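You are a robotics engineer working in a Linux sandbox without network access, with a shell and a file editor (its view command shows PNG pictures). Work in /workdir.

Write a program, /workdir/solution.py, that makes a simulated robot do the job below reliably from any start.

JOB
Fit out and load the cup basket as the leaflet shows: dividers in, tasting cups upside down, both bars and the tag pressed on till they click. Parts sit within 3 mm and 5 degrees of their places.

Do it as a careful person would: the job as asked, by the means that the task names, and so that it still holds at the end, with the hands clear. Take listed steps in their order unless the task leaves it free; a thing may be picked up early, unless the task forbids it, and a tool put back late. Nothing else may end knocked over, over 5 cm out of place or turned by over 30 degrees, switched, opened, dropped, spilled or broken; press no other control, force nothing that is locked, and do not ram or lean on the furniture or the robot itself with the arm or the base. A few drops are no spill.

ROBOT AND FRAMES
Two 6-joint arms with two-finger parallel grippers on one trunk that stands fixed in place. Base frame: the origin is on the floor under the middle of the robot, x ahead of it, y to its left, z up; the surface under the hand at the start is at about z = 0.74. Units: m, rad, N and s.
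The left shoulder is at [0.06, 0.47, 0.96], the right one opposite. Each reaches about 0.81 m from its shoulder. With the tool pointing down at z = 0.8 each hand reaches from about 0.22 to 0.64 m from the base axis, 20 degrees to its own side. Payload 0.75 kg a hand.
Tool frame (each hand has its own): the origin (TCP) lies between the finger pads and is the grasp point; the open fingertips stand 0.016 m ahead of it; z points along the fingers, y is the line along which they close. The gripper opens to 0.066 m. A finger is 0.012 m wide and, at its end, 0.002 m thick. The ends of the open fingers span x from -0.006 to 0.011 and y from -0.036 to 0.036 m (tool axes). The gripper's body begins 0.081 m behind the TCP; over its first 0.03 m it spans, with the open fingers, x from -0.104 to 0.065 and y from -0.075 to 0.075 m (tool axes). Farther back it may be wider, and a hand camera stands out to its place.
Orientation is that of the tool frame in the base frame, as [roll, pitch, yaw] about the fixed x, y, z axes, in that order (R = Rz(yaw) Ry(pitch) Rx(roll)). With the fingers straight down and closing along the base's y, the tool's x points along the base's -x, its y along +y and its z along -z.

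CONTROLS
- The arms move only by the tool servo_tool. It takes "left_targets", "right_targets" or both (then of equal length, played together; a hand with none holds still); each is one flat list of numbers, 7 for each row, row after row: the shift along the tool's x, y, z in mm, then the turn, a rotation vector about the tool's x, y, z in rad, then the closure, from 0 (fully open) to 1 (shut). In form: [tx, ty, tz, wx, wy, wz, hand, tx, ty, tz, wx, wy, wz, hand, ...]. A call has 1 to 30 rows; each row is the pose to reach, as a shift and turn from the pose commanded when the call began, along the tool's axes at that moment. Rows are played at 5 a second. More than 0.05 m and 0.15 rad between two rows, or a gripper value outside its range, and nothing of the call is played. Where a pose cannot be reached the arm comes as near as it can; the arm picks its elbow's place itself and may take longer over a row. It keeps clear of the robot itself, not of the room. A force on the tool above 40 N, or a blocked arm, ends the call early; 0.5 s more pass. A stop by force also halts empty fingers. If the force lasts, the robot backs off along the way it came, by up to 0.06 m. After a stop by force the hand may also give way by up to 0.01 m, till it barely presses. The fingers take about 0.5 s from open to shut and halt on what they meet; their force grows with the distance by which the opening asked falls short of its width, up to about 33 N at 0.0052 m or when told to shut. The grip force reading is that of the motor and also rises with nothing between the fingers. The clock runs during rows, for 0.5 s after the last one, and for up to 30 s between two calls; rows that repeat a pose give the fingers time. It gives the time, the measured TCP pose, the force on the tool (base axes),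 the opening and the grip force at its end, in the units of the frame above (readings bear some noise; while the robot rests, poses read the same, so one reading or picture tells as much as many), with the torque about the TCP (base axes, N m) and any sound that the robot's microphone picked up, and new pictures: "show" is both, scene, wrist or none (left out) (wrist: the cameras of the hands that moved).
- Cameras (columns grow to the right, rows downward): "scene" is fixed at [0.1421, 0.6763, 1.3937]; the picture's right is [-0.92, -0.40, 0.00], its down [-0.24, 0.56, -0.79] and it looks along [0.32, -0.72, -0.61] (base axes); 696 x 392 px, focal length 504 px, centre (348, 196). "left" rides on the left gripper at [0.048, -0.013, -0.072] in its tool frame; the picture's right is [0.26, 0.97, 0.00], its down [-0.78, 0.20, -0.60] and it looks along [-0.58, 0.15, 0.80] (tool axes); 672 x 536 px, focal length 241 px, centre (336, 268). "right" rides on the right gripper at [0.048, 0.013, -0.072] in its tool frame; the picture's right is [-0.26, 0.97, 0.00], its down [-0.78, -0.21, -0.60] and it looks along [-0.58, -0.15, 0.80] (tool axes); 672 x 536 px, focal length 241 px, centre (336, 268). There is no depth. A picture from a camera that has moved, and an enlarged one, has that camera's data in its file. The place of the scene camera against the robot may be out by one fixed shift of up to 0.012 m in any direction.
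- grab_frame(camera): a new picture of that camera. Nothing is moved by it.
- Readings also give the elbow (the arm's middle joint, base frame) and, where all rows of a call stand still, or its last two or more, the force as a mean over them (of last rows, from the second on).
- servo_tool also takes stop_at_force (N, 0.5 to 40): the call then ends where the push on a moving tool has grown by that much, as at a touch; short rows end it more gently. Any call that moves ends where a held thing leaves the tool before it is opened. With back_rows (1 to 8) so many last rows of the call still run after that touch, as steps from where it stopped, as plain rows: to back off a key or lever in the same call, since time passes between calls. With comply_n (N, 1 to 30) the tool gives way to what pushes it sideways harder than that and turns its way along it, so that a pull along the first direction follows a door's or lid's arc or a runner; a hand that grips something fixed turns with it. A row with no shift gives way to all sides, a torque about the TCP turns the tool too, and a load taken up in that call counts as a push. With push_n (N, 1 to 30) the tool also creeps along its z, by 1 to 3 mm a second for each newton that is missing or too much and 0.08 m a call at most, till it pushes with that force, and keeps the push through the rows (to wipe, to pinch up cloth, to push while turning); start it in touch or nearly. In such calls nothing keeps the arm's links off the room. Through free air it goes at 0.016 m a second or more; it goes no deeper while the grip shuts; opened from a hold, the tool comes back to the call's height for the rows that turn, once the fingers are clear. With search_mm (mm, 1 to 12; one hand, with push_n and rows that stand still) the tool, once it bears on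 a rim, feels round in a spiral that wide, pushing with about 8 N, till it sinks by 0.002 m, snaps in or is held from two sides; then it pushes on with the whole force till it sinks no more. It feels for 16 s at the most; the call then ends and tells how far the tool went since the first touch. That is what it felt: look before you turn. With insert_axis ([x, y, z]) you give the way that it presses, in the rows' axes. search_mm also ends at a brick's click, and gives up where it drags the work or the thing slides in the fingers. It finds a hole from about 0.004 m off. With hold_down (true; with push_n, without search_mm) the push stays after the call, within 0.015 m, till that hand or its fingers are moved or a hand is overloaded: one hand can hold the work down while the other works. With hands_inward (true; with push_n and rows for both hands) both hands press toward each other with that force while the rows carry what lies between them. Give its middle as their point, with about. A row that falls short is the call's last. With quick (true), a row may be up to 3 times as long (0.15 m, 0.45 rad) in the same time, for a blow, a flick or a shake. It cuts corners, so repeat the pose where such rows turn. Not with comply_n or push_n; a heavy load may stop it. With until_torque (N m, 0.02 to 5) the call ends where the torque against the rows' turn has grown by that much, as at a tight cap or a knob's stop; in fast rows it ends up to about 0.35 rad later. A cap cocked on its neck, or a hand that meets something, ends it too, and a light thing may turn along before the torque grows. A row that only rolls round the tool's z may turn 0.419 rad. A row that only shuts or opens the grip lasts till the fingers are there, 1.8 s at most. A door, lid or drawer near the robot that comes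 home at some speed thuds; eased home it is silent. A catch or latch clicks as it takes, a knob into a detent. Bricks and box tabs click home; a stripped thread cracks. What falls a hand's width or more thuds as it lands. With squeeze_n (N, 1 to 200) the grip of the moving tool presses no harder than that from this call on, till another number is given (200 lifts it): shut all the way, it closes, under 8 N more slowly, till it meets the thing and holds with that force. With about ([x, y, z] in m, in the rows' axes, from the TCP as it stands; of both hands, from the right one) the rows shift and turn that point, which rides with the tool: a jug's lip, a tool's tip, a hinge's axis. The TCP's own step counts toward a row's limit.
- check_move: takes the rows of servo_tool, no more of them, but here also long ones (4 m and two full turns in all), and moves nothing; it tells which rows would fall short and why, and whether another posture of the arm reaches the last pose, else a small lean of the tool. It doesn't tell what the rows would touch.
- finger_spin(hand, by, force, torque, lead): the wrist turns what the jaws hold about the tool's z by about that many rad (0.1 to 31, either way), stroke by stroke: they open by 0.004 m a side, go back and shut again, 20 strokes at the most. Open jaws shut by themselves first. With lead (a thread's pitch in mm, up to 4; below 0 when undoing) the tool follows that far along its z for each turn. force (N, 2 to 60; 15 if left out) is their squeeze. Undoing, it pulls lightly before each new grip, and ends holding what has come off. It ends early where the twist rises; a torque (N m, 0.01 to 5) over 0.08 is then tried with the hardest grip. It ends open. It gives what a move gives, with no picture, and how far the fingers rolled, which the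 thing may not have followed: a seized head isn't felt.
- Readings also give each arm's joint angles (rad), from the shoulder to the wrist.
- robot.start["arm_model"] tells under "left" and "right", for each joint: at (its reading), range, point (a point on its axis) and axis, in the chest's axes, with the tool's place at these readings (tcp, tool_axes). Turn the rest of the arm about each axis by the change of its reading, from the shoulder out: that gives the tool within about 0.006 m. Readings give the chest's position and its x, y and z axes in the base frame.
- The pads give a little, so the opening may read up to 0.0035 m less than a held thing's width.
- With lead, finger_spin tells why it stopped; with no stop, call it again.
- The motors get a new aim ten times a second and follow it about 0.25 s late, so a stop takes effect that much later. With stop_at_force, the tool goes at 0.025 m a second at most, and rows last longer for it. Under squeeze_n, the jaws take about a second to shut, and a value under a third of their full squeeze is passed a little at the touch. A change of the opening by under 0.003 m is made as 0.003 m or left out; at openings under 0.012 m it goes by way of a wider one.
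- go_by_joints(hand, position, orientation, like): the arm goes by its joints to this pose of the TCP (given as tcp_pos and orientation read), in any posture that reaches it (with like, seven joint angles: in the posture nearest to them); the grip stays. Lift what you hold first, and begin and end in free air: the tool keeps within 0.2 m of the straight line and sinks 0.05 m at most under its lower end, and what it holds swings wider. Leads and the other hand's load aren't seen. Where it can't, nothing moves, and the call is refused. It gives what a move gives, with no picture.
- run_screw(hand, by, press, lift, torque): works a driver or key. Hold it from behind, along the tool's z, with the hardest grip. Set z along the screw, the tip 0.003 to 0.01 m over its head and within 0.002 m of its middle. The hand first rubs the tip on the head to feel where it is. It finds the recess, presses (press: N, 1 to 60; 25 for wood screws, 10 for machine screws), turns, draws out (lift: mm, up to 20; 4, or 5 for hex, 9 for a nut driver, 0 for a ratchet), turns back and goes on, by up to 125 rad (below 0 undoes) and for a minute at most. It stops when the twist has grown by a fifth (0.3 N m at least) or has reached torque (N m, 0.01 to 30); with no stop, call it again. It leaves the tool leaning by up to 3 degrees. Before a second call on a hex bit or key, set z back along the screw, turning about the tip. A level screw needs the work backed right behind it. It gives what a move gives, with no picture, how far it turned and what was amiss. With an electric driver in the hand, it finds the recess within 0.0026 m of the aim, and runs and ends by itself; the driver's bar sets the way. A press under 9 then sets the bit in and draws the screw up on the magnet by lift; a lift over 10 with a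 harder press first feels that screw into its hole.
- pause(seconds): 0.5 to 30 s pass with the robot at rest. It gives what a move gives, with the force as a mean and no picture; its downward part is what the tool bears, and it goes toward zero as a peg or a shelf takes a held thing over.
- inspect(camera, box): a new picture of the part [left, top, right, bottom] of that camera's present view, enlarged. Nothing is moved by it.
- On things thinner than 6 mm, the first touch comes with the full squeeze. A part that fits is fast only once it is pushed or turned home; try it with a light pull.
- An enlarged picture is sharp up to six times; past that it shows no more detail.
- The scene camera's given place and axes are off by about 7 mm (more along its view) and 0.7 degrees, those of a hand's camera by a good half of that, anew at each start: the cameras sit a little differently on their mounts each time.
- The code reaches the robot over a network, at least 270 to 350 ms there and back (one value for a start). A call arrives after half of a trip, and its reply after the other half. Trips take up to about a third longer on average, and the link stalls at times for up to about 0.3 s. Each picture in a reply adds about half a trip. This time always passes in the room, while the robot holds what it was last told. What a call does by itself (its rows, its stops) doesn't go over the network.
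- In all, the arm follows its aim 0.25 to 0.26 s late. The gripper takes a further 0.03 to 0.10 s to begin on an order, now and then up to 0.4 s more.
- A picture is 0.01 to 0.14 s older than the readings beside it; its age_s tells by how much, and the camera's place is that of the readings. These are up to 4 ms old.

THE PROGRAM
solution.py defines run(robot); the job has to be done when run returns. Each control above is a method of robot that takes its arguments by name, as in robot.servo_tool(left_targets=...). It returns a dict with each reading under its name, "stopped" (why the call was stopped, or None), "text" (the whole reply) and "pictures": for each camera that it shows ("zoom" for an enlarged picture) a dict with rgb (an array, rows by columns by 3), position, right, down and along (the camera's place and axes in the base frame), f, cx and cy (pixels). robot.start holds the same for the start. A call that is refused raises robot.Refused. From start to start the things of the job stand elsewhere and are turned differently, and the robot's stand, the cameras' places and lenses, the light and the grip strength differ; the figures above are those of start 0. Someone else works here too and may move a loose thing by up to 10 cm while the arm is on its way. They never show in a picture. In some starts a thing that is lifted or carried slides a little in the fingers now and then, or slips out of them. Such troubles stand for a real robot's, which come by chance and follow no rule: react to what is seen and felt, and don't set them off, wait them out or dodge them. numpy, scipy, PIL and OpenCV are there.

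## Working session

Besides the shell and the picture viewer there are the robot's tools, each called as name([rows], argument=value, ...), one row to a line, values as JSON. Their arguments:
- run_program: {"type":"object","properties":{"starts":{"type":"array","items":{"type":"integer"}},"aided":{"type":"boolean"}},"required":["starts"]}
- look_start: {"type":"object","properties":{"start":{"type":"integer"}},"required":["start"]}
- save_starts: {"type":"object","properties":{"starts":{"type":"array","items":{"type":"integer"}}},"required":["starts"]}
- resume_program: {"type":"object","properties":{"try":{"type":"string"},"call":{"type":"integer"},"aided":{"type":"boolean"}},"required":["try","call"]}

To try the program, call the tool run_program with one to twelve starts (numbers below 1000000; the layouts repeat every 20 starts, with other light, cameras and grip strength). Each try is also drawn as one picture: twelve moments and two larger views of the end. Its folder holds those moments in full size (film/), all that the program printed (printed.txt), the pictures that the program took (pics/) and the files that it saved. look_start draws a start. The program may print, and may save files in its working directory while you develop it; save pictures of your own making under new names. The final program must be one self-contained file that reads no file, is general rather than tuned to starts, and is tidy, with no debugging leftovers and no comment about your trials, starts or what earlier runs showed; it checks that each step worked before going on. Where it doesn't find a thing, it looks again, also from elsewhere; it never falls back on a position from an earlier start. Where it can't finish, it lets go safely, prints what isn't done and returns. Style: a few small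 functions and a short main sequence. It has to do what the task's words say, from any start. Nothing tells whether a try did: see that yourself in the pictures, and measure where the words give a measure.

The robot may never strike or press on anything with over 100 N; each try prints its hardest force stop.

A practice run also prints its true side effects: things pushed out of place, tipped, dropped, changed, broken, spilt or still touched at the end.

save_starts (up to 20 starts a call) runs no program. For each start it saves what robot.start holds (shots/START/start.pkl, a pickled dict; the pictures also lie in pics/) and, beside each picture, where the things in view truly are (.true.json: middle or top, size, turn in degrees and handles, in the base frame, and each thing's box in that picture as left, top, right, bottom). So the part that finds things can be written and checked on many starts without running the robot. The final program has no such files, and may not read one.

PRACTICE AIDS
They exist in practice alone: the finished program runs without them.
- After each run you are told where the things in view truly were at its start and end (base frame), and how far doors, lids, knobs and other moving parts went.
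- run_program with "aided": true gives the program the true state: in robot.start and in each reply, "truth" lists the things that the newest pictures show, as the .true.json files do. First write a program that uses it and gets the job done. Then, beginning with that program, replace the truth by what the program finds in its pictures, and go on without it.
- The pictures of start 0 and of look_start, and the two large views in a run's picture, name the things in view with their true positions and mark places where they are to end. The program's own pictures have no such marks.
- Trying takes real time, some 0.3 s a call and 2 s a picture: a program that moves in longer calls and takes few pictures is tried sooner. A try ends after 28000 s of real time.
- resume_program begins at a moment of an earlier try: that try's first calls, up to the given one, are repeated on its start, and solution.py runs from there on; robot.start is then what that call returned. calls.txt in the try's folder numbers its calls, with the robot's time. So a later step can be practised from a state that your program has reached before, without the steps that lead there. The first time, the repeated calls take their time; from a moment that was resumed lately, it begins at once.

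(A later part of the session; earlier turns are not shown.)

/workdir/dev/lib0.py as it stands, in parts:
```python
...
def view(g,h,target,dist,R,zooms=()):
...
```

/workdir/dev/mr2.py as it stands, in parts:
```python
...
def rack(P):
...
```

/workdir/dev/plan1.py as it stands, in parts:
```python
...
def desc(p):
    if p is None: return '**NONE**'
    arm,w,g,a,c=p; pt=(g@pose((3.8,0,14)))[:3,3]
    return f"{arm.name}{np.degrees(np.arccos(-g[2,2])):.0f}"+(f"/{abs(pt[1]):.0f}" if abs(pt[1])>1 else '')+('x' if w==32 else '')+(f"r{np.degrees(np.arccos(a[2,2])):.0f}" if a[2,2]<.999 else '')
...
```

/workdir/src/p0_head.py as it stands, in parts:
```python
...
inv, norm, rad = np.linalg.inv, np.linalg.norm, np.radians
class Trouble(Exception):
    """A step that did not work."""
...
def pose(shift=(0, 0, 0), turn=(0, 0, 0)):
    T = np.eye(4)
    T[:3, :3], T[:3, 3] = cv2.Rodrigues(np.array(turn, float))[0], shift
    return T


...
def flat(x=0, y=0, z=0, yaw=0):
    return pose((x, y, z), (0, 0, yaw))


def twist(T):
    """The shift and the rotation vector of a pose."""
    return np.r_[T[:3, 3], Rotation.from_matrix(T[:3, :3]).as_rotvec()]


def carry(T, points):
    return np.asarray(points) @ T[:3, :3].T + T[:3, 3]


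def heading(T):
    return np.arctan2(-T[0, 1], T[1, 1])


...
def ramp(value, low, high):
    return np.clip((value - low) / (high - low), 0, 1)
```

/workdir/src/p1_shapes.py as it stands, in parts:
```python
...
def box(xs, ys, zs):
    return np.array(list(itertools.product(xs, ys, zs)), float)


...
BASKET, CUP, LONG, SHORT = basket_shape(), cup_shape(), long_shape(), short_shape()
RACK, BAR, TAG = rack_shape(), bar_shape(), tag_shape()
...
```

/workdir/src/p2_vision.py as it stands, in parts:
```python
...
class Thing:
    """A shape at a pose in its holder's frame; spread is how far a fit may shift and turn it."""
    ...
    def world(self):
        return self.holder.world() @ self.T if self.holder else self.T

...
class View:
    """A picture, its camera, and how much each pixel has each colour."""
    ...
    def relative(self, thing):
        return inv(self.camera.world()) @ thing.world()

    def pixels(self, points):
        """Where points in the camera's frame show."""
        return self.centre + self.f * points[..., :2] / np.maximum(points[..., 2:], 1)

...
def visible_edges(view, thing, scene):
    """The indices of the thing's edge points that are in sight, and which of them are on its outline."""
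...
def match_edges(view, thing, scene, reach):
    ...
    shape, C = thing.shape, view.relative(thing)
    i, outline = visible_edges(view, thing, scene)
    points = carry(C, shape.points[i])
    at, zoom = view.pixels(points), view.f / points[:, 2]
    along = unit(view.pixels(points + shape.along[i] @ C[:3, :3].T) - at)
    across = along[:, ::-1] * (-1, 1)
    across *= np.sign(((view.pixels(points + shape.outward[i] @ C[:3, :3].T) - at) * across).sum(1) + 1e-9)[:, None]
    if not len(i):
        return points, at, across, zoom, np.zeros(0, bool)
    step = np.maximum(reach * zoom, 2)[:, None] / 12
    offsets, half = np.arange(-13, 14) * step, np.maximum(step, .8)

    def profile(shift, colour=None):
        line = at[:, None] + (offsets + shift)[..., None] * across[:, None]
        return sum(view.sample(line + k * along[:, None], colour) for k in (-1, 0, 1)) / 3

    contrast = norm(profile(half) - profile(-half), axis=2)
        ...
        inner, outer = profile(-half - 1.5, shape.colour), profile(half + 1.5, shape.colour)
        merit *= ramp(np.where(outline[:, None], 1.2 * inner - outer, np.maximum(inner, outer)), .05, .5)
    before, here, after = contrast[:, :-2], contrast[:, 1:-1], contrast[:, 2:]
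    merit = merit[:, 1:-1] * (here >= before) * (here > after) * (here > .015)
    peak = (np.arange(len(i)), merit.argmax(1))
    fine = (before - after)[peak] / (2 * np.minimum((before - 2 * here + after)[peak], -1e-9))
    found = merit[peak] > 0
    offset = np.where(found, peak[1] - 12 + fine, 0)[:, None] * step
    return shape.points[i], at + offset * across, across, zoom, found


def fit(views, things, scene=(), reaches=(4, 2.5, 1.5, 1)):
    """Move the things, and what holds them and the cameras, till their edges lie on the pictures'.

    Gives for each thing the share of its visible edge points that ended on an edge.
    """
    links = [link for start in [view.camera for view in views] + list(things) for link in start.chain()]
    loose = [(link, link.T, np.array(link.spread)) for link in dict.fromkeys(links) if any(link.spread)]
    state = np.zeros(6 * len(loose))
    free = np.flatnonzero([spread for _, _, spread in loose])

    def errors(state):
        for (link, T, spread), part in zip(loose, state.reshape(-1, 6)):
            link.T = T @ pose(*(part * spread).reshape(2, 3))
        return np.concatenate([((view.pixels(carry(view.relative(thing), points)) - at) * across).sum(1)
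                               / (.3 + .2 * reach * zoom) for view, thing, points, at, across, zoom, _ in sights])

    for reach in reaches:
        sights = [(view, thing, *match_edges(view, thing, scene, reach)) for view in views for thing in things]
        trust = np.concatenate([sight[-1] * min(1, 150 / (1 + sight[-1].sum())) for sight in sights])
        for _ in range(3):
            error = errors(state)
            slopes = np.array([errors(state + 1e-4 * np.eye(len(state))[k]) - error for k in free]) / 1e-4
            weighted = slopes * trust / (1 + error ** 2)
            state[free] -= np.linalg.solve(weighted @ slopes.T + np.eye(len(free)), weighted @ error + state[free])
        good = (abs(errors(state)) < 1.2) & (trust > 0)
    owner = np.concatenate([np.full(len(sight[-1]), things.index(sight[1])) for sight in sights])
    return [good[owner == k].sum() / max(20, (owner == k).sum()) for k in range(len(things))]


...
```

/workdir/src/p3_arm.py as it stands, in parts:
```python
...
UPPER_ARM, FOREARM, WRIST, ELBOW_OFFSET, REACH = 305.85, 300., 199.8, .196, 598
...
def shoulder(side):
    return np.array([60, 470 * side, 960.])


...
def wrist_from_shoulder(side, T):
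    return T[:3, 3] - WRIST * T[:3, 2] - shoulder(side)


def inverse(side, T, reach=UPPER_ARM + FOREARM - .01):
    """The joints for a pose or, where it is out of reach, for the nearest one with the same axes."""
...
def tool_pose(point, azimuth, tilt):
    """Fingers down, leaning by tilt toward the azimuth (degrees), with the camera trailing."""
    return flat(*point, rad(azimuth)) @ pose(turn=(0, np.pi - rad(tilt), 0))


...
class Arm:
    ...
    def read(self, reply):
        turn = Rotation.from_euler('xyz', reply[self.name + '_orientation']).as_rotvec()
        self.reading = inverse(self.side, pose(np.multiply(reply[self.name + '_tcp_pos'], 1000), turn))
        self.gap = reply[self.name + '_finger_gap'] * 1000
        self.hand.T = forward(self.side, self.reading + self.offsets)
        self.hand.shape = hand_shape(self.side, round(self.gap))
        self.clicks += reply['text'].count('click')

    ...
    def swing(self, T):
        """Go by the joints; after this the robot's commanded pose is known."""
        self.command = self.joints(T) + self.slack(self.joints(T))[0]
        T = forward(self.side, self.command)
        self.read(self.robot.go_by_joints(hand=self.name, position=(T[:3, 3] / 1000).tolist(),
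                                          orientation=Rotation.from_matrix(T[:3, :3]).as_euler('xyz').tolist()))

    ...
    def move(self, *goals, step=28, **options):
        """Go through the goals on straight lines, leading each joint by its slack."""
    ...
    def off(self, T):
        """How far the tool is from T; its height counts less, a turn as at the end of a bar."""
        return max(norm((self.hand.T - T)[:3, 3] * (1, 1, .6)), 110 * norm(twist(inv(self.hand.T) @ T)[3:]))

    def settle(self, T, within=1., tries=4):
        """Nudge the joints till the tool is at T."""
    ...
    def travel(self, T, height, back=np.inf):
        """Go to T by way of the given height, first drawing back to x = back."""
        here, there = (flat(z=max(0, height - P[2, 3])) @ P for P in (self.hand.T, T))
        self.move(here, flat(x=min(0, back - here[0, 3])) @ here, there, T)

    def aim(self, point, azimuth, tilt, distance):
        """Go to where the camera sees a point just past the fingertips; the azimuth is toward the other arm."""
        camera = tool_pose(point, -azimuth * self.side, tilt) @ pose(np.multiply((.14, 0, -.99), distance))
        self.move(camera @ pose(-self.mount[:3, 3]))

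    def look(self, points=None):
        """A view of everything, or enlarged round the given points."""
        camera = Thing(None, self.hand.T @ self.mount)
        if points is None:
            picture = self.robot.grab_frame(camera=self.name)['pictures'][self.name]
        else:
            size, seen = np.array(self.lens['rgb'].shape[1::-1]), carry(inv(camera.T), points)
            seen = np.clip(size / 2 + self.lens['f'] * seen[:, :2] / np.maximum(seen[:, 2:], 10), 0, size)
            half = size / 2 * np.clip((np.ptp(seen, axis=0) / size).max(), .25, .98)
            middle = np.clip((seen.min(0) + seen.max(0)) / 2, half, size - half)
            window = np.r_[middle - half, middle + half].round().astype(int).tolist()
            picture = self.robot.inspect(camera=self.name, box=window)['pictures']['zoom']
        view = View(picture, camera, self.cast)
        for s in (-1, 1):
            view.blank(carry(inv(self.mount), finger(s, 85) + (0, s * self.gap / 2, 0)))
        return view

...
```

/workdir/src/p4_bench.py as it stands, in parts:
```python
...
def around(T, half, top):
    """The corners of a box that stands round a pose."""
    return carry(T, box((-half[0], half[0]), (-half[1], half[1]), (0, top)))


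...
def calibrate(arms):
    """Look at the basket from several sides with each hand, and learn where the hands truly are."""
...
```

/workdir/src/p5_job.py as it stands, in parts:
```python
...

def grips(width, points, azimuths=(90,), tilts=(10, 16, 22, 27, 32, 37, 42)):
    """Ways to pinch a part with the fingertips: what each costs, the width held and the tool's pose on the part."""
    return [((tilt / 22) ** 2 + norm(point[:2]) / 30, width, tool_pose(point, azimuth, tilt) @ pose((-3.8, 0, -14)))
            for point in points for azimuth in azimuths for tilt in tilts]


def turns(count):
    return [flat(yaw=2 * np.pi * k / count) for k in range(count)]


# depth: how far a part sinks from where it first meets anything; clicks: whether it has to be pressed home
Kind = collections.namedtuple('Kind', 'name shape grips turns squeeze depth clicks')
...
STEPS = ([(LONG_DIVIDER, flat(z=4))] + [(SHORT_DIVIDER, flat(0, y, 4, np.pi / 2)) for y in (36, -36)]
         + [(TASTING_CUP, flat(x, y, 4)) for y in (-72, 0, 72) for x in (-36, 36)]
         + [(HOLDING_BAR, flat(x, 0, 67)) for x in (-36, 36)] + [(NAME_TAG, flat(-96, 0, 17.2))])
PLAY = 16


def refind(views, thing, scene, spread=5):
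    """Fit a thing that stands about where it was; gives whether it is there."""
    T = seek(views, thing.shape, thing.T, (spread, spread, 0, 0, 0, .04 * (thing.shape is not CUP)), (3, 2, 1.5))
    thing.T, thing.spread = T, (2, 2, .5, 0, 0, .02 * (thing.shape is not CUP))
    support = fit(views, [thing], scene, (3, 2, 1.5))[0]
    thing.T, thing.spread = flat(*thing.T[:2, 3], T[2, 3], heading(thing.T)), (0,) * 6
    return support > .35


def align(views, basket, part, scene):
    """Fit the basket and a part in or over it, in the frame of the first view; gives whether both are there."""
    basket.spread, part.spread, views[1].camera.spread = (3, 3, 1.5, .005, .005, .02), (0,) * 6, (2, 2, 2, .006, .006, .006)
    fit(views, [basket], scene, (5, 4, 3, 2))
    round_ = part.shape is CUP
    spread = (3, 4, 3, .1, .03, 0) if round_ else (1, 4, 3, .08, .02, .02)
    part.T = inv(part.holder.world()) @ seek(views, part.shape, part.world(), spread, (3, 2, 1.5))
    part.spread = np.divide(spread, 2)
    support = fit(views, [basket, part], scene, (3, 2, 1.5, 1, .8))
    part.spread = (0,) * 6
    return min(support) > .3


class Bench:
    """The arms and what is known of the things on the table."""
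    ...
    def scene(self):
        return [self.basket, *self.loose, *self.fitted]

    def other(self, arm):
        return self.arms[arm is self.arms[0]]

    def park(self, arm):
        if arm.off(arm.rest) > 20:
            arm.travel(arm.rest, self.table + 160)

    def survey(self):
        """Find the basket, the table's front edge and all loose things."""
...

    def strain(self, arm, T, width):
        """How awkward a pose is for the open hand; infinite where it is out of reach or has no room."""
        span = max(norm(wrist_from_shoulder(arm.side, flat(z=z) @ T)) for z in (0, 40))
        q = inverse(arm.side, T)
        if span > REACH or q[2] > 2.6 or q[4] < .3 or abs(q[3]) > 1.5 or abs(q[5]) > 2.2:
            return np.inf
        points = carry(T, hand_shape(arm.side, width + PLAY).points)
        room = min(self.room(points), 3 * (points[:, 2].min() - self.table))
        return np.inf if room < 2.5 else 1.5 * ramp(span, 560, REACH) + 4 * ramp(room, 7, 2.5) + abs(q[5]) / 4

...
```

```bash
cd /workdir/src && python3 - <<'EOF'
s=open('p2_vision.py').read()
s=s.replace("        return points, at, across, zoom, np.zeros(0, bool)","        return i, at, across, zoom, np.zeros(0, bool)")
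s=s.replace("    return shape.points[i], at + offset * across, across, zoom, found","    return i, at + offset * across, across, zoom, found")
s=s.replace("""        return np.concatenate([((view.pixels(carry(view.relative(thing), points)) - at) * across).sum(1)
                               / (.3 + .2 * reach * zoom) for view, thing, points, at, across, zoom, _ in sights])""",
"""        return np.concatenate([((view.pixels(carry(view.relative(thing), thing.shape.points[i])) - at) * across).sum(1)
                               / (.3 + .2 * reach * zoom) for view, thing, i, at, across, zoom, _ in sights])""")
s=s.replace("""    owner = np.concatenate([np.full(len(sight[-1]), things.index(sight[1])) for sight in sights])
    return [good[owner == k].sum() / max(20, (owner == k).sum()) for k in range(len(things))]""",
"""    group = np.concatenate([2 * things.index(thing) + (abs(thing.shape.along[i, 1]) > .9) for _, thing, i, *_ in sights])
    hits, counts = (np.bincount(group, weights, 2 * len(things)) for weights in (good, None))
    return (hits / np.maximum(counts, 8)).reshape(-1, 2).min(1)""")
s=s.replace("    Gives for each thing the share of its visible edge points that ended on an edge.","    Gives for each thing the share of its visible edge points that ended on an edge, lengthwise or across.")
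open('p2_vision.py','w').write(s)

s=open('p5_job.py').read()
i=s.index("def grips("); j=s.index("def turns(")
s=s[:i]+'''def grips(width, points, azimuths=(90,), tilts=(10, 16, 22, 27, 32, 37, 42), rolls=(0,)):
    """Ways to pinch a part with the fingertips: what each costs, the width held and the tool's pose on the part."""
    return [((tilt / 22) ** 2 + norm(point[:2]) / 30 + abs(roll) / 3, width,
             pose(point, (0, rad(roll), 0)) @ tool_pose((0, 0, 0), azimuth, tilt) @ pose((-3.8, 0, -14)))
            for point, azimuth, tilt, roll in itertools.product(points, azimuths, tilts, rolls)]


'''+s[j:]
i=s.index("# depth: how far"); j=s.index("STEPS =")
s=s[:i]+'''# depth: how far a part sinks from where it first meets anything; rough: grips that only serve to bring it nearer
Kind = collections.namedtuple('Kind', 'name shape grips depth clicks turns squeeze rough', defaults=(False, turns(2), 200, []))
LONG_DIVIDER = Kind('long divider', LONG, grips(4, [(0, -y, 27) for y in (0, 12, 52, 66)]), 38)
SHORT_DIVIDER = Kind('short divider', SHORT, grips(4, [(0, -y, 27) for y in (20, 30, 42)]), 42)
TASTING_CUP = Kind('cup', CUP, grips(50, [(0, 0, 49)]), 42, False, turns(24), 18, grips(50, [(0, 0, 47)], tilts=(48, 55)))
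HOLDING_BAR = Kind('bar', BAR, grips(18, [(0, -y, 7) for y in (0, 20, 36, 55, 72, 86)]), 11, True,
                   rough=grips(18, [(0, -y, 12) for y in (40, 90)], tilts=(20, 32), rolls=(-26, -15, 15, 26)))
NAME_TAG = Kind('tag', TAG, grips(15, [(0, 0, 21.5)]) + grips(32, [(0, 0, 22.5)], [0]), 16, True,
                rough=grips(15, [(0, 0, 20)], tilts=(0,)))
BASKET_WALL = Kind('basket', BASKET, grips(4, [(-74, y, 28) for y in (-85, -60, 60, 85)], (-90, 90)), 0, turns=turns(1))

'''+s[j:]
s=s.replace("PLAY = 16\n","")
s=s.replace("(spread, spread, 0, 0, 0, .04 * (thing.shape is not CUP)), (3, 2, 1.5))","(5, max(5, thing.shape.points[:, 1].max() / 10), 0, 0, 0, .04 * (thing.shape is not CUP)), (3, 2, 2, 1.5, 1.5))").replace("def refind(views, thing, scene, spread=5)","def refind(views, thing, scene)").replace("return support > .35","return support > .25")
s=s.replace("return min(support) > .3","return min(support) > .25")
i=s.index("    def strain(")
s=s[:i]+'''    def strain(self, arm, T, opening, but=()):
        """How awkward a pose is for the hand; infinite where it is out of reach or has no room."""
        span = max(norm(wrist_from_shoulder(arm.side, flat(z=z) @ T)) for z in (0, 40))
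        if span > REACH:
            return np.inf
        q, points = inverse(arm.side, T), carry(T, hand_shape(arm.side, opening).points)
        if q[2] > 2.6 or q[4] < .3 or abs(q[3]) > 1.5 or abs(q[5]) > 2.2:
            return np.inf
        room = min(self.room(points, but), 3 * (points[:, 2].min() - self.table))
        return np.inf if room < 2.5 else 1.5 * ramp(span, 560, REACH) + 4 * ramp(room, 7, 2.5) + abs(q[5]) / 4

    def plan(self, kind, part, start, end, rough=()):
        """The easiest way to take a part from one pose to another; its cost is infinite if there is none."""
        best = Plan(np.inf, *[None] * 5)
        for (cost, width, grip), arm in itertools.product([*kind.grips, *rough], self.arms):
            chosen = []
            for T, play in ((start, 16), (end, 8)):
                if cost < best.cost:
                    strains = [self.strain(arm, T @ turn @ grip, width + play, [part]) for turn in kind.turns]
                    cost, chosen = cost + min(strains), chosen + [kind.turns[np.argmin(strains)]]
            if cost < best.cost:
                best = Plan(cost, arm, width, grip, *chosen)
        return best

    def halfway(self, kind, part, place):
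        """A free spot on the table to which a part can be taken and from which it can be fitted."""
        spots = [flat(*(a + b) / 2, self.table, yaw) for a, b in itertools.combinations_with_replacement(self.stands, 2)
                 for yaw in ([0] if kind is TASTING_CUP else rad([-45, 0, 45, 90]))]
        spots = [T for T in spots if self.room(carry(T, part.shape.points[::3]), [part]) > 18]
        spots.sort(key=lambda T: norm((T - part.T)[:3, 3]) + norm((T - place)[:3, 3]))
        for T in spots:
            if self.plan(kind, part, T, place).cost < 9 and self.plan(kind, part, part.T, T, kind.rough).cost < np.inf:
                return T
        raise Trouble(f'the {kind.name} is out of reach')

    def free_shift(self, things, shifts):
        """The first of the shifts by which the things can slide without meeting others."""
        points = np.vstack([carry(thing.world(), thing.shape.points[::3]) for thing in things])
        return next((s for s in shifts if all(self.room(points + k * s, things) > 7 for k in (1, .7, .4))), np.zeros(3))

    def take(self, kind, part, plan):
        """Grip a part, having seen from close by just where it is."""
        arm = plan.arm
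        self.park(self.other(arm))
        arm.opening = 66
        arm.travel(flat(z=80) @ part.T @ plan.start @ plan.grip, self.table + 150)
        if not refind([arm.look(carry(part.T, part.shape.points), 25)], part, self.scene()):
            raise Trouble(f'the {kind.name} is no longer where it was')
        T, arm.opening = part.T @ plan.start @ plan.grip, plan.width + 16
        arm.move(flat(z=30) @ T, T, step=12)
        arm.settle(T, 2)
        arm.grip(0, squeeze_n=kind.squeeze)
        if abs(arm.gap - plan.width + 1.5) > 3:
            raise Trouble(f'the {kind.name} is not gripped')

    def let_go(self, arm):
        arm.grip(min(66, arm.gap + 10))
        arm.move(flat(z=25) @ arm.hand.T, flat(z=70) @ arm.hand.T, step=14)

    def drag(self, kind, handle, things, shifts):
        """Slide things along the table by one of them."""
        shift, plan = self.free_shift(things, shifts), self.plan(kind, handle, handle.T, handle.T)
        if norm(shift) > 8 and plan.arm:
            self.take(kind, handle, plan)
            plan.arm.move(flat(*shift) @ plan.arm.hand.T, step=8)
            self.let_go(plan.arm)
            for thing in things:
                thing.T = flat(*shift) @ thing.T

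    def draw_in(self):
        """Bring the basket within easy reach, first making room by easing the rack toward the table's edge."""
        (x, y), rack = self.basket.T[:2, 3], self.loose[-4:]
        if x > 535:
            shifts = [s for s in box(range(-45, 1, 5), range(-30, 31, 10), [0])
                      if norm(s) < 46 and rack[0].T[0, 3] + s[0] > self.edge + 32]
            shifts.sort(key=lambda s: max(0, rack[0].T[0, 3] + s[0] - 350) + .3 * norm(s))
            self.drag(LONG_DIVIDER, rack[-1], rack, shifts)
            shifts = sorted(box(range(-100, 1, 5), range(-40, 41, 10), [0]),
                            key=lambda s: max(0, x + s[0] - 515) + .6 * max(0, abs(y + s[1] - 45) - 10) + .2 * norm(s))
            self.drag(BASKET_WALL, self.basket, [self.basket], shifts)
            self.survey()

    def lift(self, kind, part, plan, end):
        """Pick a part up and hold it just over a pose."""
        self.take(kind, part, plan)
        self.loose.remove(part)
        part.T, part.holder = inv(plan.grip), plan.arm.hand
        hover = flat(z=kind.depth + 12) @ end @ plan.end @ plan.grip
        plan.arm.travel(hover, self.table + 95 + plan.grip[2, 3], self.basket.T[0, 3])

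    def watch(self, arm, part):
        """See with both hands how a part lies to the basket."""
        watcher, basket = self.other(arm), self.basket
        if watcher.off(watcher.rest) < 20:
            watcher.aim(carry(basket.T, (-15, 0, 45)), 65, 35, 380)
        views = [a.look(around(basket.T, (105, 125), 95)) for a in (arm, watcher)]
        if not align(views, basket, part, [*self.scene(), part, arm.hand]):
            raise Trouble('the part is not seen at the basket')

    def level(self):
        self.basket.T = flat(*self.basket.T[:2, 3], self.table, heading(self.basket.T))

    def lower(self, kind, part, arm, place):
        """Line the held part up with its place and sink it in."""
        for _ in range(4):
            self.watch(arm, part)
            goal = self.basket.T @ place @ inv(part.T)
            self.level()
            arm.move(flat(z=kind.depth + 5) @ goal, step=8)
            arm.settle(flat(z=kind.depth + 5) @ goal)
            try:
                arm.move(flat(z=2) @ goal, step=8, stop_at_force=12)
            except Trouble:
                if (arm.hand.T - goal)[2, 3] > 5 + 4 * kind.clicks:
                    arm.move(flat(z=kind.depth + 12) @ goal, step=10)
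                    continue
            if kind is TASTING_CUP:
                arm.settle(flat(z=2) @ goal)
            if kind.clicks:
                try:
                    arm.move(flat(z=-14) @ goal, step=4, stop_at_force=30)
                except Trouble:
                    pass
                arm.move(goal, step=4)
            return
        raise Trouble(f'the {kind.name} jams')

    def fit_part(self, kind, place):
        part = max((thing for thing in self.loose if thing.shape is kind.shape), key=lambda t: norm(t.T[:3, 3] - shoulder(1)) - t.T[1, 3])
        plan = self.plan(kind, part, part.T, self.basket.T @ place)
        if not plan.arm:
            spot = self.halfway(kind, part, self.basket.T @ place)
            plan = self.plan(kind, part, part.T, spot, kind.rough)
            self.lift(kind, part, plan, spot)
            plan.arm.move(flat(z=1) @ spot @ plan.end @ plan.grip, step=10)
            self.let_go(plan.arm)
            part.T, part.holder = spot @ plan.end, None
            self.loose.append(part)
            plan = self.plan(kind, part, part.T, self.basket.T @ place)
        place = place @ plan.end
        self.lift(kind, part, plan, self.basket.T @ place @ inv(plan.end))
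        self.lower(kind, part, plan.arm, place)
        self.let_go(plan.arm)
        part.T, part.holder = place, self.basket
        self.watch(plan.arm, part)
        self.level()
        self.fitted.append(part)
        print('   placed', kind.name, (part.T - place)[:3, 3].round(1), np.degrees(twist(inv(place) @ part.T)[3:]).round(1))


def run(robot):
    bench = Bench(robot)
    for arm in bench.arms:
        arm.swing(arm.rest)
    bench.basket = Thing(BASKET, calibrate(bench.arms))
    bench.table = bench.basket.T[2, 3]
    bench.survey()
    bench.stands = [thing.T[:2, 3] for thing in bench.scene()[:-3]]
    try:
        bench.draw_in()
        for kind, place in STEPS:
            bench.fit_part(kind, place)
    except Trouble as trouble:
        print('Not done:', trouble)
        return
    for arm in bench.arms:
        bench.park(arm)
'''
s=s.replace("\n\nSTEPS =","\nPlan = collections.namedtuple('Plan', 'cost arm width grip start end')\n\nSTEPS =")
open('p5_job.py','w').write(s)

s=open('p3_arm.py').read()
s=s.replace("def look(self, points=None):","def look(self, points=None, margin=0):")
s=s.replace("""            size, seen = np.array(self.lens['rgb'].shape[1::-1]), carry(inv(camera.T), points)
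""","""            corners = box(*zip(points.min(0) - margin, points.max(0) + margin))
            size, seen = np.array(self.lens['rgb'].shape[1::-1]), carry(inv(camera.T), corners)
""")
open('p3_arm.py','w').write(s)
EOF
cat > x_hooks.py <<'EOF'


# ================= development hooks (not part of the final program)
import pickle,time,io,sys,traceback
np.set_printoptions(suppress=True,linewidth=200,precision=1)
_G=globals(); _N=[0]; _CALL=[0]; _PIC=[None]
_SH={id(v):k for k,v in list(_G.items()) if isinstance(v,Shape)}
_hs=hand_shape
def hand_shape(side,gap):
    s=_hs(side,gap); _SH[id(s)]=(side,gap); return s
class _P(pickle.Pickler):
    def persistent_id(self,o):
        if isinstance(o,Shape): return ('S',_SH[id(o)])
        if isinstance(o,View): return ('V',o.src,o.camera,o.cast,np.packbits(o.clear))
_vi=View.__init__
def _vinit(self,picture,camera,cast): _vi(self,picture,camera,cast); self.src,self.cast=_PIC[0],cast
View.__init__=_vinit
def _ov(v,things,scene):
    im=(255*((v.image**2-.01).clip(0,1))**.8).astype(np.uint8)
    for t,c in zip(things[::-1],((255,0,0),(255,255,0),(0,255,0))):
        i,o=visible_edges(v,t,scene); p=np.floor(v.pixels(carry(v.relative(t),t.shape.points[i]))+.5).astype(int); im[p[:,1],p[:,0]]=c
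    return im
_SUP=[None]; _fit=fit
def fit(*a,**k): _SUP[0]=_fit(*a,**k); return _SUP[0]
def _log(*a): print(f'[{_CALL[0]}]',*a)
def _wrapv(name):
    f=_G[name]
    def g(views,*a,**k):
        things=[x for x in a if isinstance(x,Thing)]; T0=[t.T for t in things]
        if len(views)<3:
            with open(f'v{_CALL[0]:03d}_{name}.pkl','wb') as fh: _P(fh).dump((views,a,k))
        r=f(views,*a,**k)
        if len(views)<3:
            cv2.imwrite(f'v{_CALL[0]:03d}_{name}.jpg',np.hstack([_ov(v,things,a[len(things)]) for v in views])[...,::-1],[1,92])
            _log(name,r,np.round(_SUP[0]*100).astype(int),*[twist(inv(A)@t.T)*[1,1,1,57.3,57.3,57.3] for A,t in zip(T0,things)])
        return r
    _G[name]=g
for _n in('refind','align'): _wrapv(_n)
class _R:
    def __init__(s,r): s.r=r; s.start=r.start; s.Refused=r.Refused
    def __getattr__(s,n):
        def f(**k):
            _CALL[0]+=1; r=getattr(s.r,n)(**k)
            if n in('grab_frame','inspect'): _PIC[0]=_CALL[0]
            else:
                h='left' if 'left_targets' in k or k.get('hand')=='left' else 'right'
                t=' | '.join(l for l in r['text'].split('\n') if any(w in l.lower() for w in('sound','click','thud','hear','microph')))
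                open('log.txt','a').write(f"{_CALL[0]} {n} {h} {[(a,b) for a,b in k.items() if 'targets' not in a]} rows {len(k.get(h+'_targets',[]))//7} tcp {np.multiply(r[h+'_tcp_pos'],1000)} F {r[h+'_ft_force']} gap {r[h+'_finger_gap']} {r[h+'_gripper_force']} stopped {r['stopped']} {t}\n")
                if r['stopped'] or t: _log('stop:',str(r['stopped'])[:70],t[:100],r[h+'_ft_force']); open('texts.txt','a').write(f"--- {_CALL[0]}\n{r['text']}\n")
            return r
        return f
def _wrapm(name,desc):
    f=getattr(Bench,name)
    def g(self,*a,**k):
        try: return f(self,*a,**k)
        finally: _log(name,desc(self,*a,**k))
    setattr(Bench,name,g)
_wrapm('take',lambda b,kind,part,p:f"{kind.name} {part.T[:2,3]} {p.arm.name} tilt {np.degrees(np.arccos(-p.grip[2,2])):.0f} g {p.grip[1,3]:.0f} w {p.width} gap {p.arm.gap:.1f}")
_wrapm('survey',lambda b:f"B {b.basket.T[:3,3]} edge {b.edge} "+' '.join(f"{_SH[id(t.shape)]}{t.T[:2,3].round().astype(int)}" for t in b.loose))
_run=run
def run(robot):
    t0=time.process_time()
    try: _run(_R(robot))
    finally: print('cpu',round(time.process_time()-t0))
EOF
cat > ../dev/b.sh <<'EOF'
#!/bin/sh
/workdir/dev/build.sh p0_head.py p1_shapes.py p2_vision.py p3_arm.py p4_bench.py p5_job.py x_hooks.py
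EOF
chmod +x ../dev/b.sh; ../dev/b.sh
```

```text
(no output)
```

run_program(starts=[12])

```text
start 12: the program crashed; ended at 16 s after 8 calls; force stops 0; side effects: none; picture: runs/018_start12/film.png
truly, at the start (base frame, m): 
truly, at the end (base frame, m): 
cpu 1
Traceback (most recent call last):
  File "solution.py", line 947, in run
    try: _run(_R(robot))
         ~~~~^^^^^^^^^^^
  File "solution.py", line 872, in run
    bench.basket = Thing(BASKET, calibrate(bench.arms))
                                 ~~~~~~~~~^^^^^^^^^^^^
  File "solution.py", line 597, in calibrate
    arm.find_fingers()
    ~~~~~~~~~~~~~~~~^^
  File "solution.py", line 558, in find_fingers
    raise Trouble(f'the {self.name} fingertips are not seen')
<run_path>.Trouble: the left fingertips are not seen
```

```bash
cd /workdir; wc -l src/*.py; cat dev/b.sh; cat src/p0_head.py src/p1_shapes.py
```

```text
   61 src/p0_head.py
  150 src/p1_shapes.py
  181 src/p2_vision.py
  166 src/p3_arm.py
   58 src/p4_bench.py
  268 src/p5_job.py
   35 src/x_cal.py
   64 src/x_hooks.py
   21 src/x_met.py
   16 src/x_noise.py
   35 src/x_survey.py
 1055 total
#!/bin/sh
/workdir/dev/build.sh p0_head.py p1_shapes.py p2_vision.py p3_arm.py p4_bench.py p5_job.py x_hooks.py
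"""Fit out and load the cup basket: dividers, cups, bars and tag.

Lengths are in mm and poses are 4 x 4 matrices. Things are measured by fitting the edges of
their shapes to the hand cameras' pictures; the idle hand watches the working one.
"""
import collections
import functools
import itertools

import cv2
import numpy as np
from scipy.optimize import least_squares
from scipy.spatial import ConvexHull
from scipy.spatial.transform import Rotation

inv, norm, rad = np.linalg.inv, np.linalg.norm, np.radians


class Trouble(Exception):
    """A step that did not work."""


# ---------------------------------------------------------------- poses

def pose(shift=(0, 0, 0), turn=(0, 0, 0)):
    T = np.eye(4)
    T[:3, :3], T[:3, 3] = cv2.Rodrigues(np.array(turn, float))[0], shift
    return T


def poses(twists):
    """Many poses at once, from rows of a shift and a rotation vector."""
    T = np.tile(np.eye(4), (len(twists), 1, 1))
    T[:, :3, :3], T[:, :3, 3] = Rotation.from_rotvec(twists[:, 3:]).as_matrix(), twists[:, :3]
    return T


def flat(x=0, y=0, z=0, yaw=0):
    return pose((x, y, z), (0, 0, yaw))


def twist(T):
    """The shift and the rotation vector of a pose."""
    return np.r_[T[:3, 3], Rotation.from_matrix(T[:3, :3]).as_rotvec()]


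def carry(T, points):
    return np.asarray(points) @ T[:3, :3].T + T[:3, 3]


def heading(T):
    return np.arctan2(-T[0, 1], T[1, 1])


def unit(v):
    return v / (norm(v, axis=-1, keepdims=True) + 1e-12)


def ramp(value, low, high):
    return np.clip((value - low) / (high - low), 0, 1)

# ---------------------------------------------------------------- shapes

def box(xs, ys, zs):
    return np.array(list(itertools.product(xs, ys, zs)), float)


def rounded(xs, ys, zs, radius):
    """A box with rounded edges."""
    corners, ball = box(xs, ys, zs), unit(box((0, 1), (0, 1), (0, 1))[1:])
    return (corners[:, None] + radius * np.sign(corners - corners.mean(0))[:, None] * (ball - 1)).reshape(-1, 3)


def sheet(*outline):
    """A piece of divider, from its corners along y and z."""
    return np.array([(x, y, z) for x in (-2, 2) for y, z in outline], float)


def mirrored(*pieces):
    return [piece * (1, side, 1) for piece in pieces for side in (-1, 1)]


def circle(radius, z):
    angle = np.arange(36) * np.pi / 18
    return np.c_[radius * np.cos(angle), radius * np.sin(angle), np.full(36, z)]


def hole(middle, a, b, normal):
    """The four sides of a hole with half widths a and b, as marks."""
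    corners = np.add(middle, np.array([[-1, -1], [1, -1], [1, 1], [-1, 1]]) @ [a, b])
    return [(.85 * p + .15 * q, .15 * p + .85 * q, normal) for p, q in zip(corners, np.roll(corners, 1, 0))]


class Shape:
    """Convex pieces and marks on them, kept as planes and edge points. The key is a plainer shape to search by."""

    def __init__(self, colour, pieces, marks=(), step=2.5, key=None):
        hulls = [ConvexHull(piece) for piece in pieces]
        planes = [np.unique(hull.equations.round(6), axis=0) for hull in hulls]
        self.colour, self.key = colour, key or self
        self.planes, self.firsts = np.vstack(planes), np.cumsum([0, *map(len, planes[:-1])])
        edges = [(a, b, n, n, -1) for a, b, n in marks]
        for k, hull in enumerate(hulls):
            normals = hull.equations[:, :3]
            for (i, corner), j in np.ndenumerate(hull.neighbors):
                if i < j and normals[i] @ normals[j] < .99999:
                    edges.append((*hull.points[np.delete(hull.simplices[i], corner)], normals[i], normals[j], k))
        a, b, n1, n2, owner = (np.array(column) for column in zip(*edges))
        lengths = norm(b - a, axis=1)
        at = np.arange(step / 2, lengths.sum(), step)
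        i = np.searchsorted(lengths.cumsum(), at)
        points = b[i] + (a - b)[i] * ((lengths.cumsum()[i] - at) / lengths[i])[:, None]
        buried = (self.distances(points) < .01) & (owner[i, None] != np.arange(len(pieces))) & (owner[i, None] >= 0)
        self.points, i = points[~buried.any(1)], i[~buried.any(1)]
        self.along, self.faces, self.outward = unit(b - a)[i], np.stack([n1[i], n2[i]]), unit(n1 + n2)[i]
        self.sharp = (owner[i] < 0) | ((n1 * n2).sum(1)[i] < .3)

    def distances(self, points):
        """For each point and piece, about how far the point lies outside it."""
        return np.maximum.reduceat(points @ self.planes[:, :3].T + self.planes[:, 3], self.firsts, 1)

    def hides(self, points, eye):
        """Which points lie behind one of the pieces."""
        near, far = (p @ self.planes[:, :3].T + self.planes[:, 3] + .05 for p in (points, eye))
        cuts = near / (near - far + 1e-9)
        enter = np.maximum.reduceat(np.where(near >= far, cuts, -1), self.firsts, 1)
        leave = np.minimum.reduceat(np.where(near < far, cuts, 1), self.firsts, 1)
        return ((enter > 0) & (enter < leave)).any(1)

    def edges_from(self, eye, i=slice(None)):
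        """Which points lie on the outline and which on a crease that faces the eye."""
        first, second = (eye @ n[i].T > (n[i] * self.points[i]).sum(1) for n in self.faces)
        return first != second, first & second & self.sharp[i]


def basket_shape():
    """The basket's x runs away from the tag's holder, its y along the bars."""
    pieces, marks = [box((-72, 72), (-108, 108), (0, 4))], []
    for s in (-1, 1):
        pieces += [box((s * 72, s * 76), (-112, 112), (0, 40)), box((-72, 72), (s * 108, s * 112), (0, 40)),
                   box((-103, -89), (s * 16.4, s * 20.7), (3, 29.4))]
        for k in (-1, 1):
            x = 36 * k
            pieces += [box((k * 2.3, k * 5.6), (s * 103, s * 108), (4, 38.6)),
                       box((x - 13.5, x + 13.5), (s * 112, s * 124), (0, 67)),
                       box((x - 13.5, x + 13.5), (s * 119.9, s * 124), (67, 78))]
            for m in (-1, 1):
                pieces += [box((s * 67, s * 72), (x + m * 2.3, x + m * 5.6), (4, 38.6)),
                           box((x + m * 9.3, x + m * 13.5), (s * 109.6, s * 119.9), (67, 74.3))]
        for y in (-72, 0, 72):
            for i, j in itertools.product((-20, 0, 20), range(-22, 23, 11)):
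                marks += hole((36 * s + i, y + j, 4), (7.8, 0, 0), (0, 2.8, 0), (0, 0, 1))
            for j, (x, side) in itertools.product((-18, -6, 6, 18), ((76, 1), (71.9, -1))):
                marks += hole((s * x, y + j, 23.3), (0, 3, 0), (0, 0, 8.75), (s * side, 0, 0))
    pieces += [box((-105, -76), (-21, 21), (0, 3)), box((-97.9, -94.3), (-16.4, 16.4), (3, 26.4))]
    key = Shape('blue', [box((-76, 76), (-112, 112), (0, 40)), box((-104, -76), (-21, 21), (0, 31))]
                + mirrored(*(box((x - 13.5, x + 13.5), (112, 124), (0, 78)) for x in (-36, 36))))
    return Shape('blue', pieces, marks, 3.5, key)


def cup_shape(R=28, r=24.5, H=60, b0=6.3, b1=11, e=4):
    band = [(p, q, unit(p * (1, 1, 0))) for z in (b0, b1) for ring in [circle(R + (r - R) * z / (H - e), z)]
            for p, q in zip(ring, np.roll(ring, 1, 0))]
    rings = ((R, 0), (r, H - e), (r - .3 * e, H - .3 * e), (r - e, H))
    return Shape('cream', [np.vstack([circle(r, z) for r, z in rings])], band)


def long_shape(L=107.5, H=41.5, S=20.3, c=3):
    return Shape(None, [sheet((-L, S), (-L, c), (c - L, 0), (L - c, 0), (L, c), (L, S)),
                        sheet((-33.6, S), (-33.6, H - 2), (-31.6, H), (31.6, H), (33.6, H - 2), (33.6, S))]
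                 + mirrored(sheet((38.4, S), (38.4, H - 2), (40.4, H), (L, H), (L, S))), step=1.5,
                 key=Shape('light', [box((-2, 2), (-L, L), (H - .2, H))]))


def short_shape(L=71.4, H=41.5, S=21, c=3):
    return Shape(None, [sheet((-L, S), (-L, H), (L, H), (L, S))]
                 + mirrored(sheet((2.4, S), (2.4, 2), (4.4, 0), (L - c, 0), (L, c), (L, S))), step=1.5,
                 key=Shape('light', [box((-2, 2), (-L, L), (H - .2, H))]))


def bar_shape(w=9, L=119.2, H=15, r=1.3):
    return Shape('orange', [rounded((-w, w), (-L, L), (0, H), r)])


def tag_shape(w=7.5, L=16, H=27.5, l=12, r=1.4):
    return Shape('green', [rounded((-w, w), (-L, L), (l, H), r)]
                 + [box((s * 2.2, s * w), (-L, L), (0, l)) for s in (-1, 1)], step=1)


def rack_shape(w=46.5, L=60.3, H=3):
    return Shape('dark', [box((-w, w), (-L, L), (0, H))])


def finger(side, length):
    """The corners of a finger's wedge, from its tip back by the given length."""
    tip, back = box((-.9, 8.6), (0, side * 2.5), [16]), box((-9.8, 13.9), (side * 2.4, side * 12.6), [-9])
    return np.vstack([tip, tip + (back - tip) * length / 25])


@functools.lru_cache
def hand_shape(side, gap):
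    """The fingers, the camera and the gripper's body."""
    return Shape(None, [finger(s, 97) + (0, s * gap / 2, 0) for s in (-1, 1)]
                 + [box((39, 65), (-26 * side, 0), (-93, -67)), box((-104, 45), (-75, 75), (-200, -81))], step=6)


BASKET, CUP, LONG, SHORT = basket_shape(), cup_shape(), long_shape(), short_shape()
RACK, BAR, TAG = rack_shape(), bar_shape(), tag_shape()
FINGERTIPS = Shape('dark', [finger(s, 25) + (0, 33 * s, 0) for s in (-1, 1)], step=1)
```

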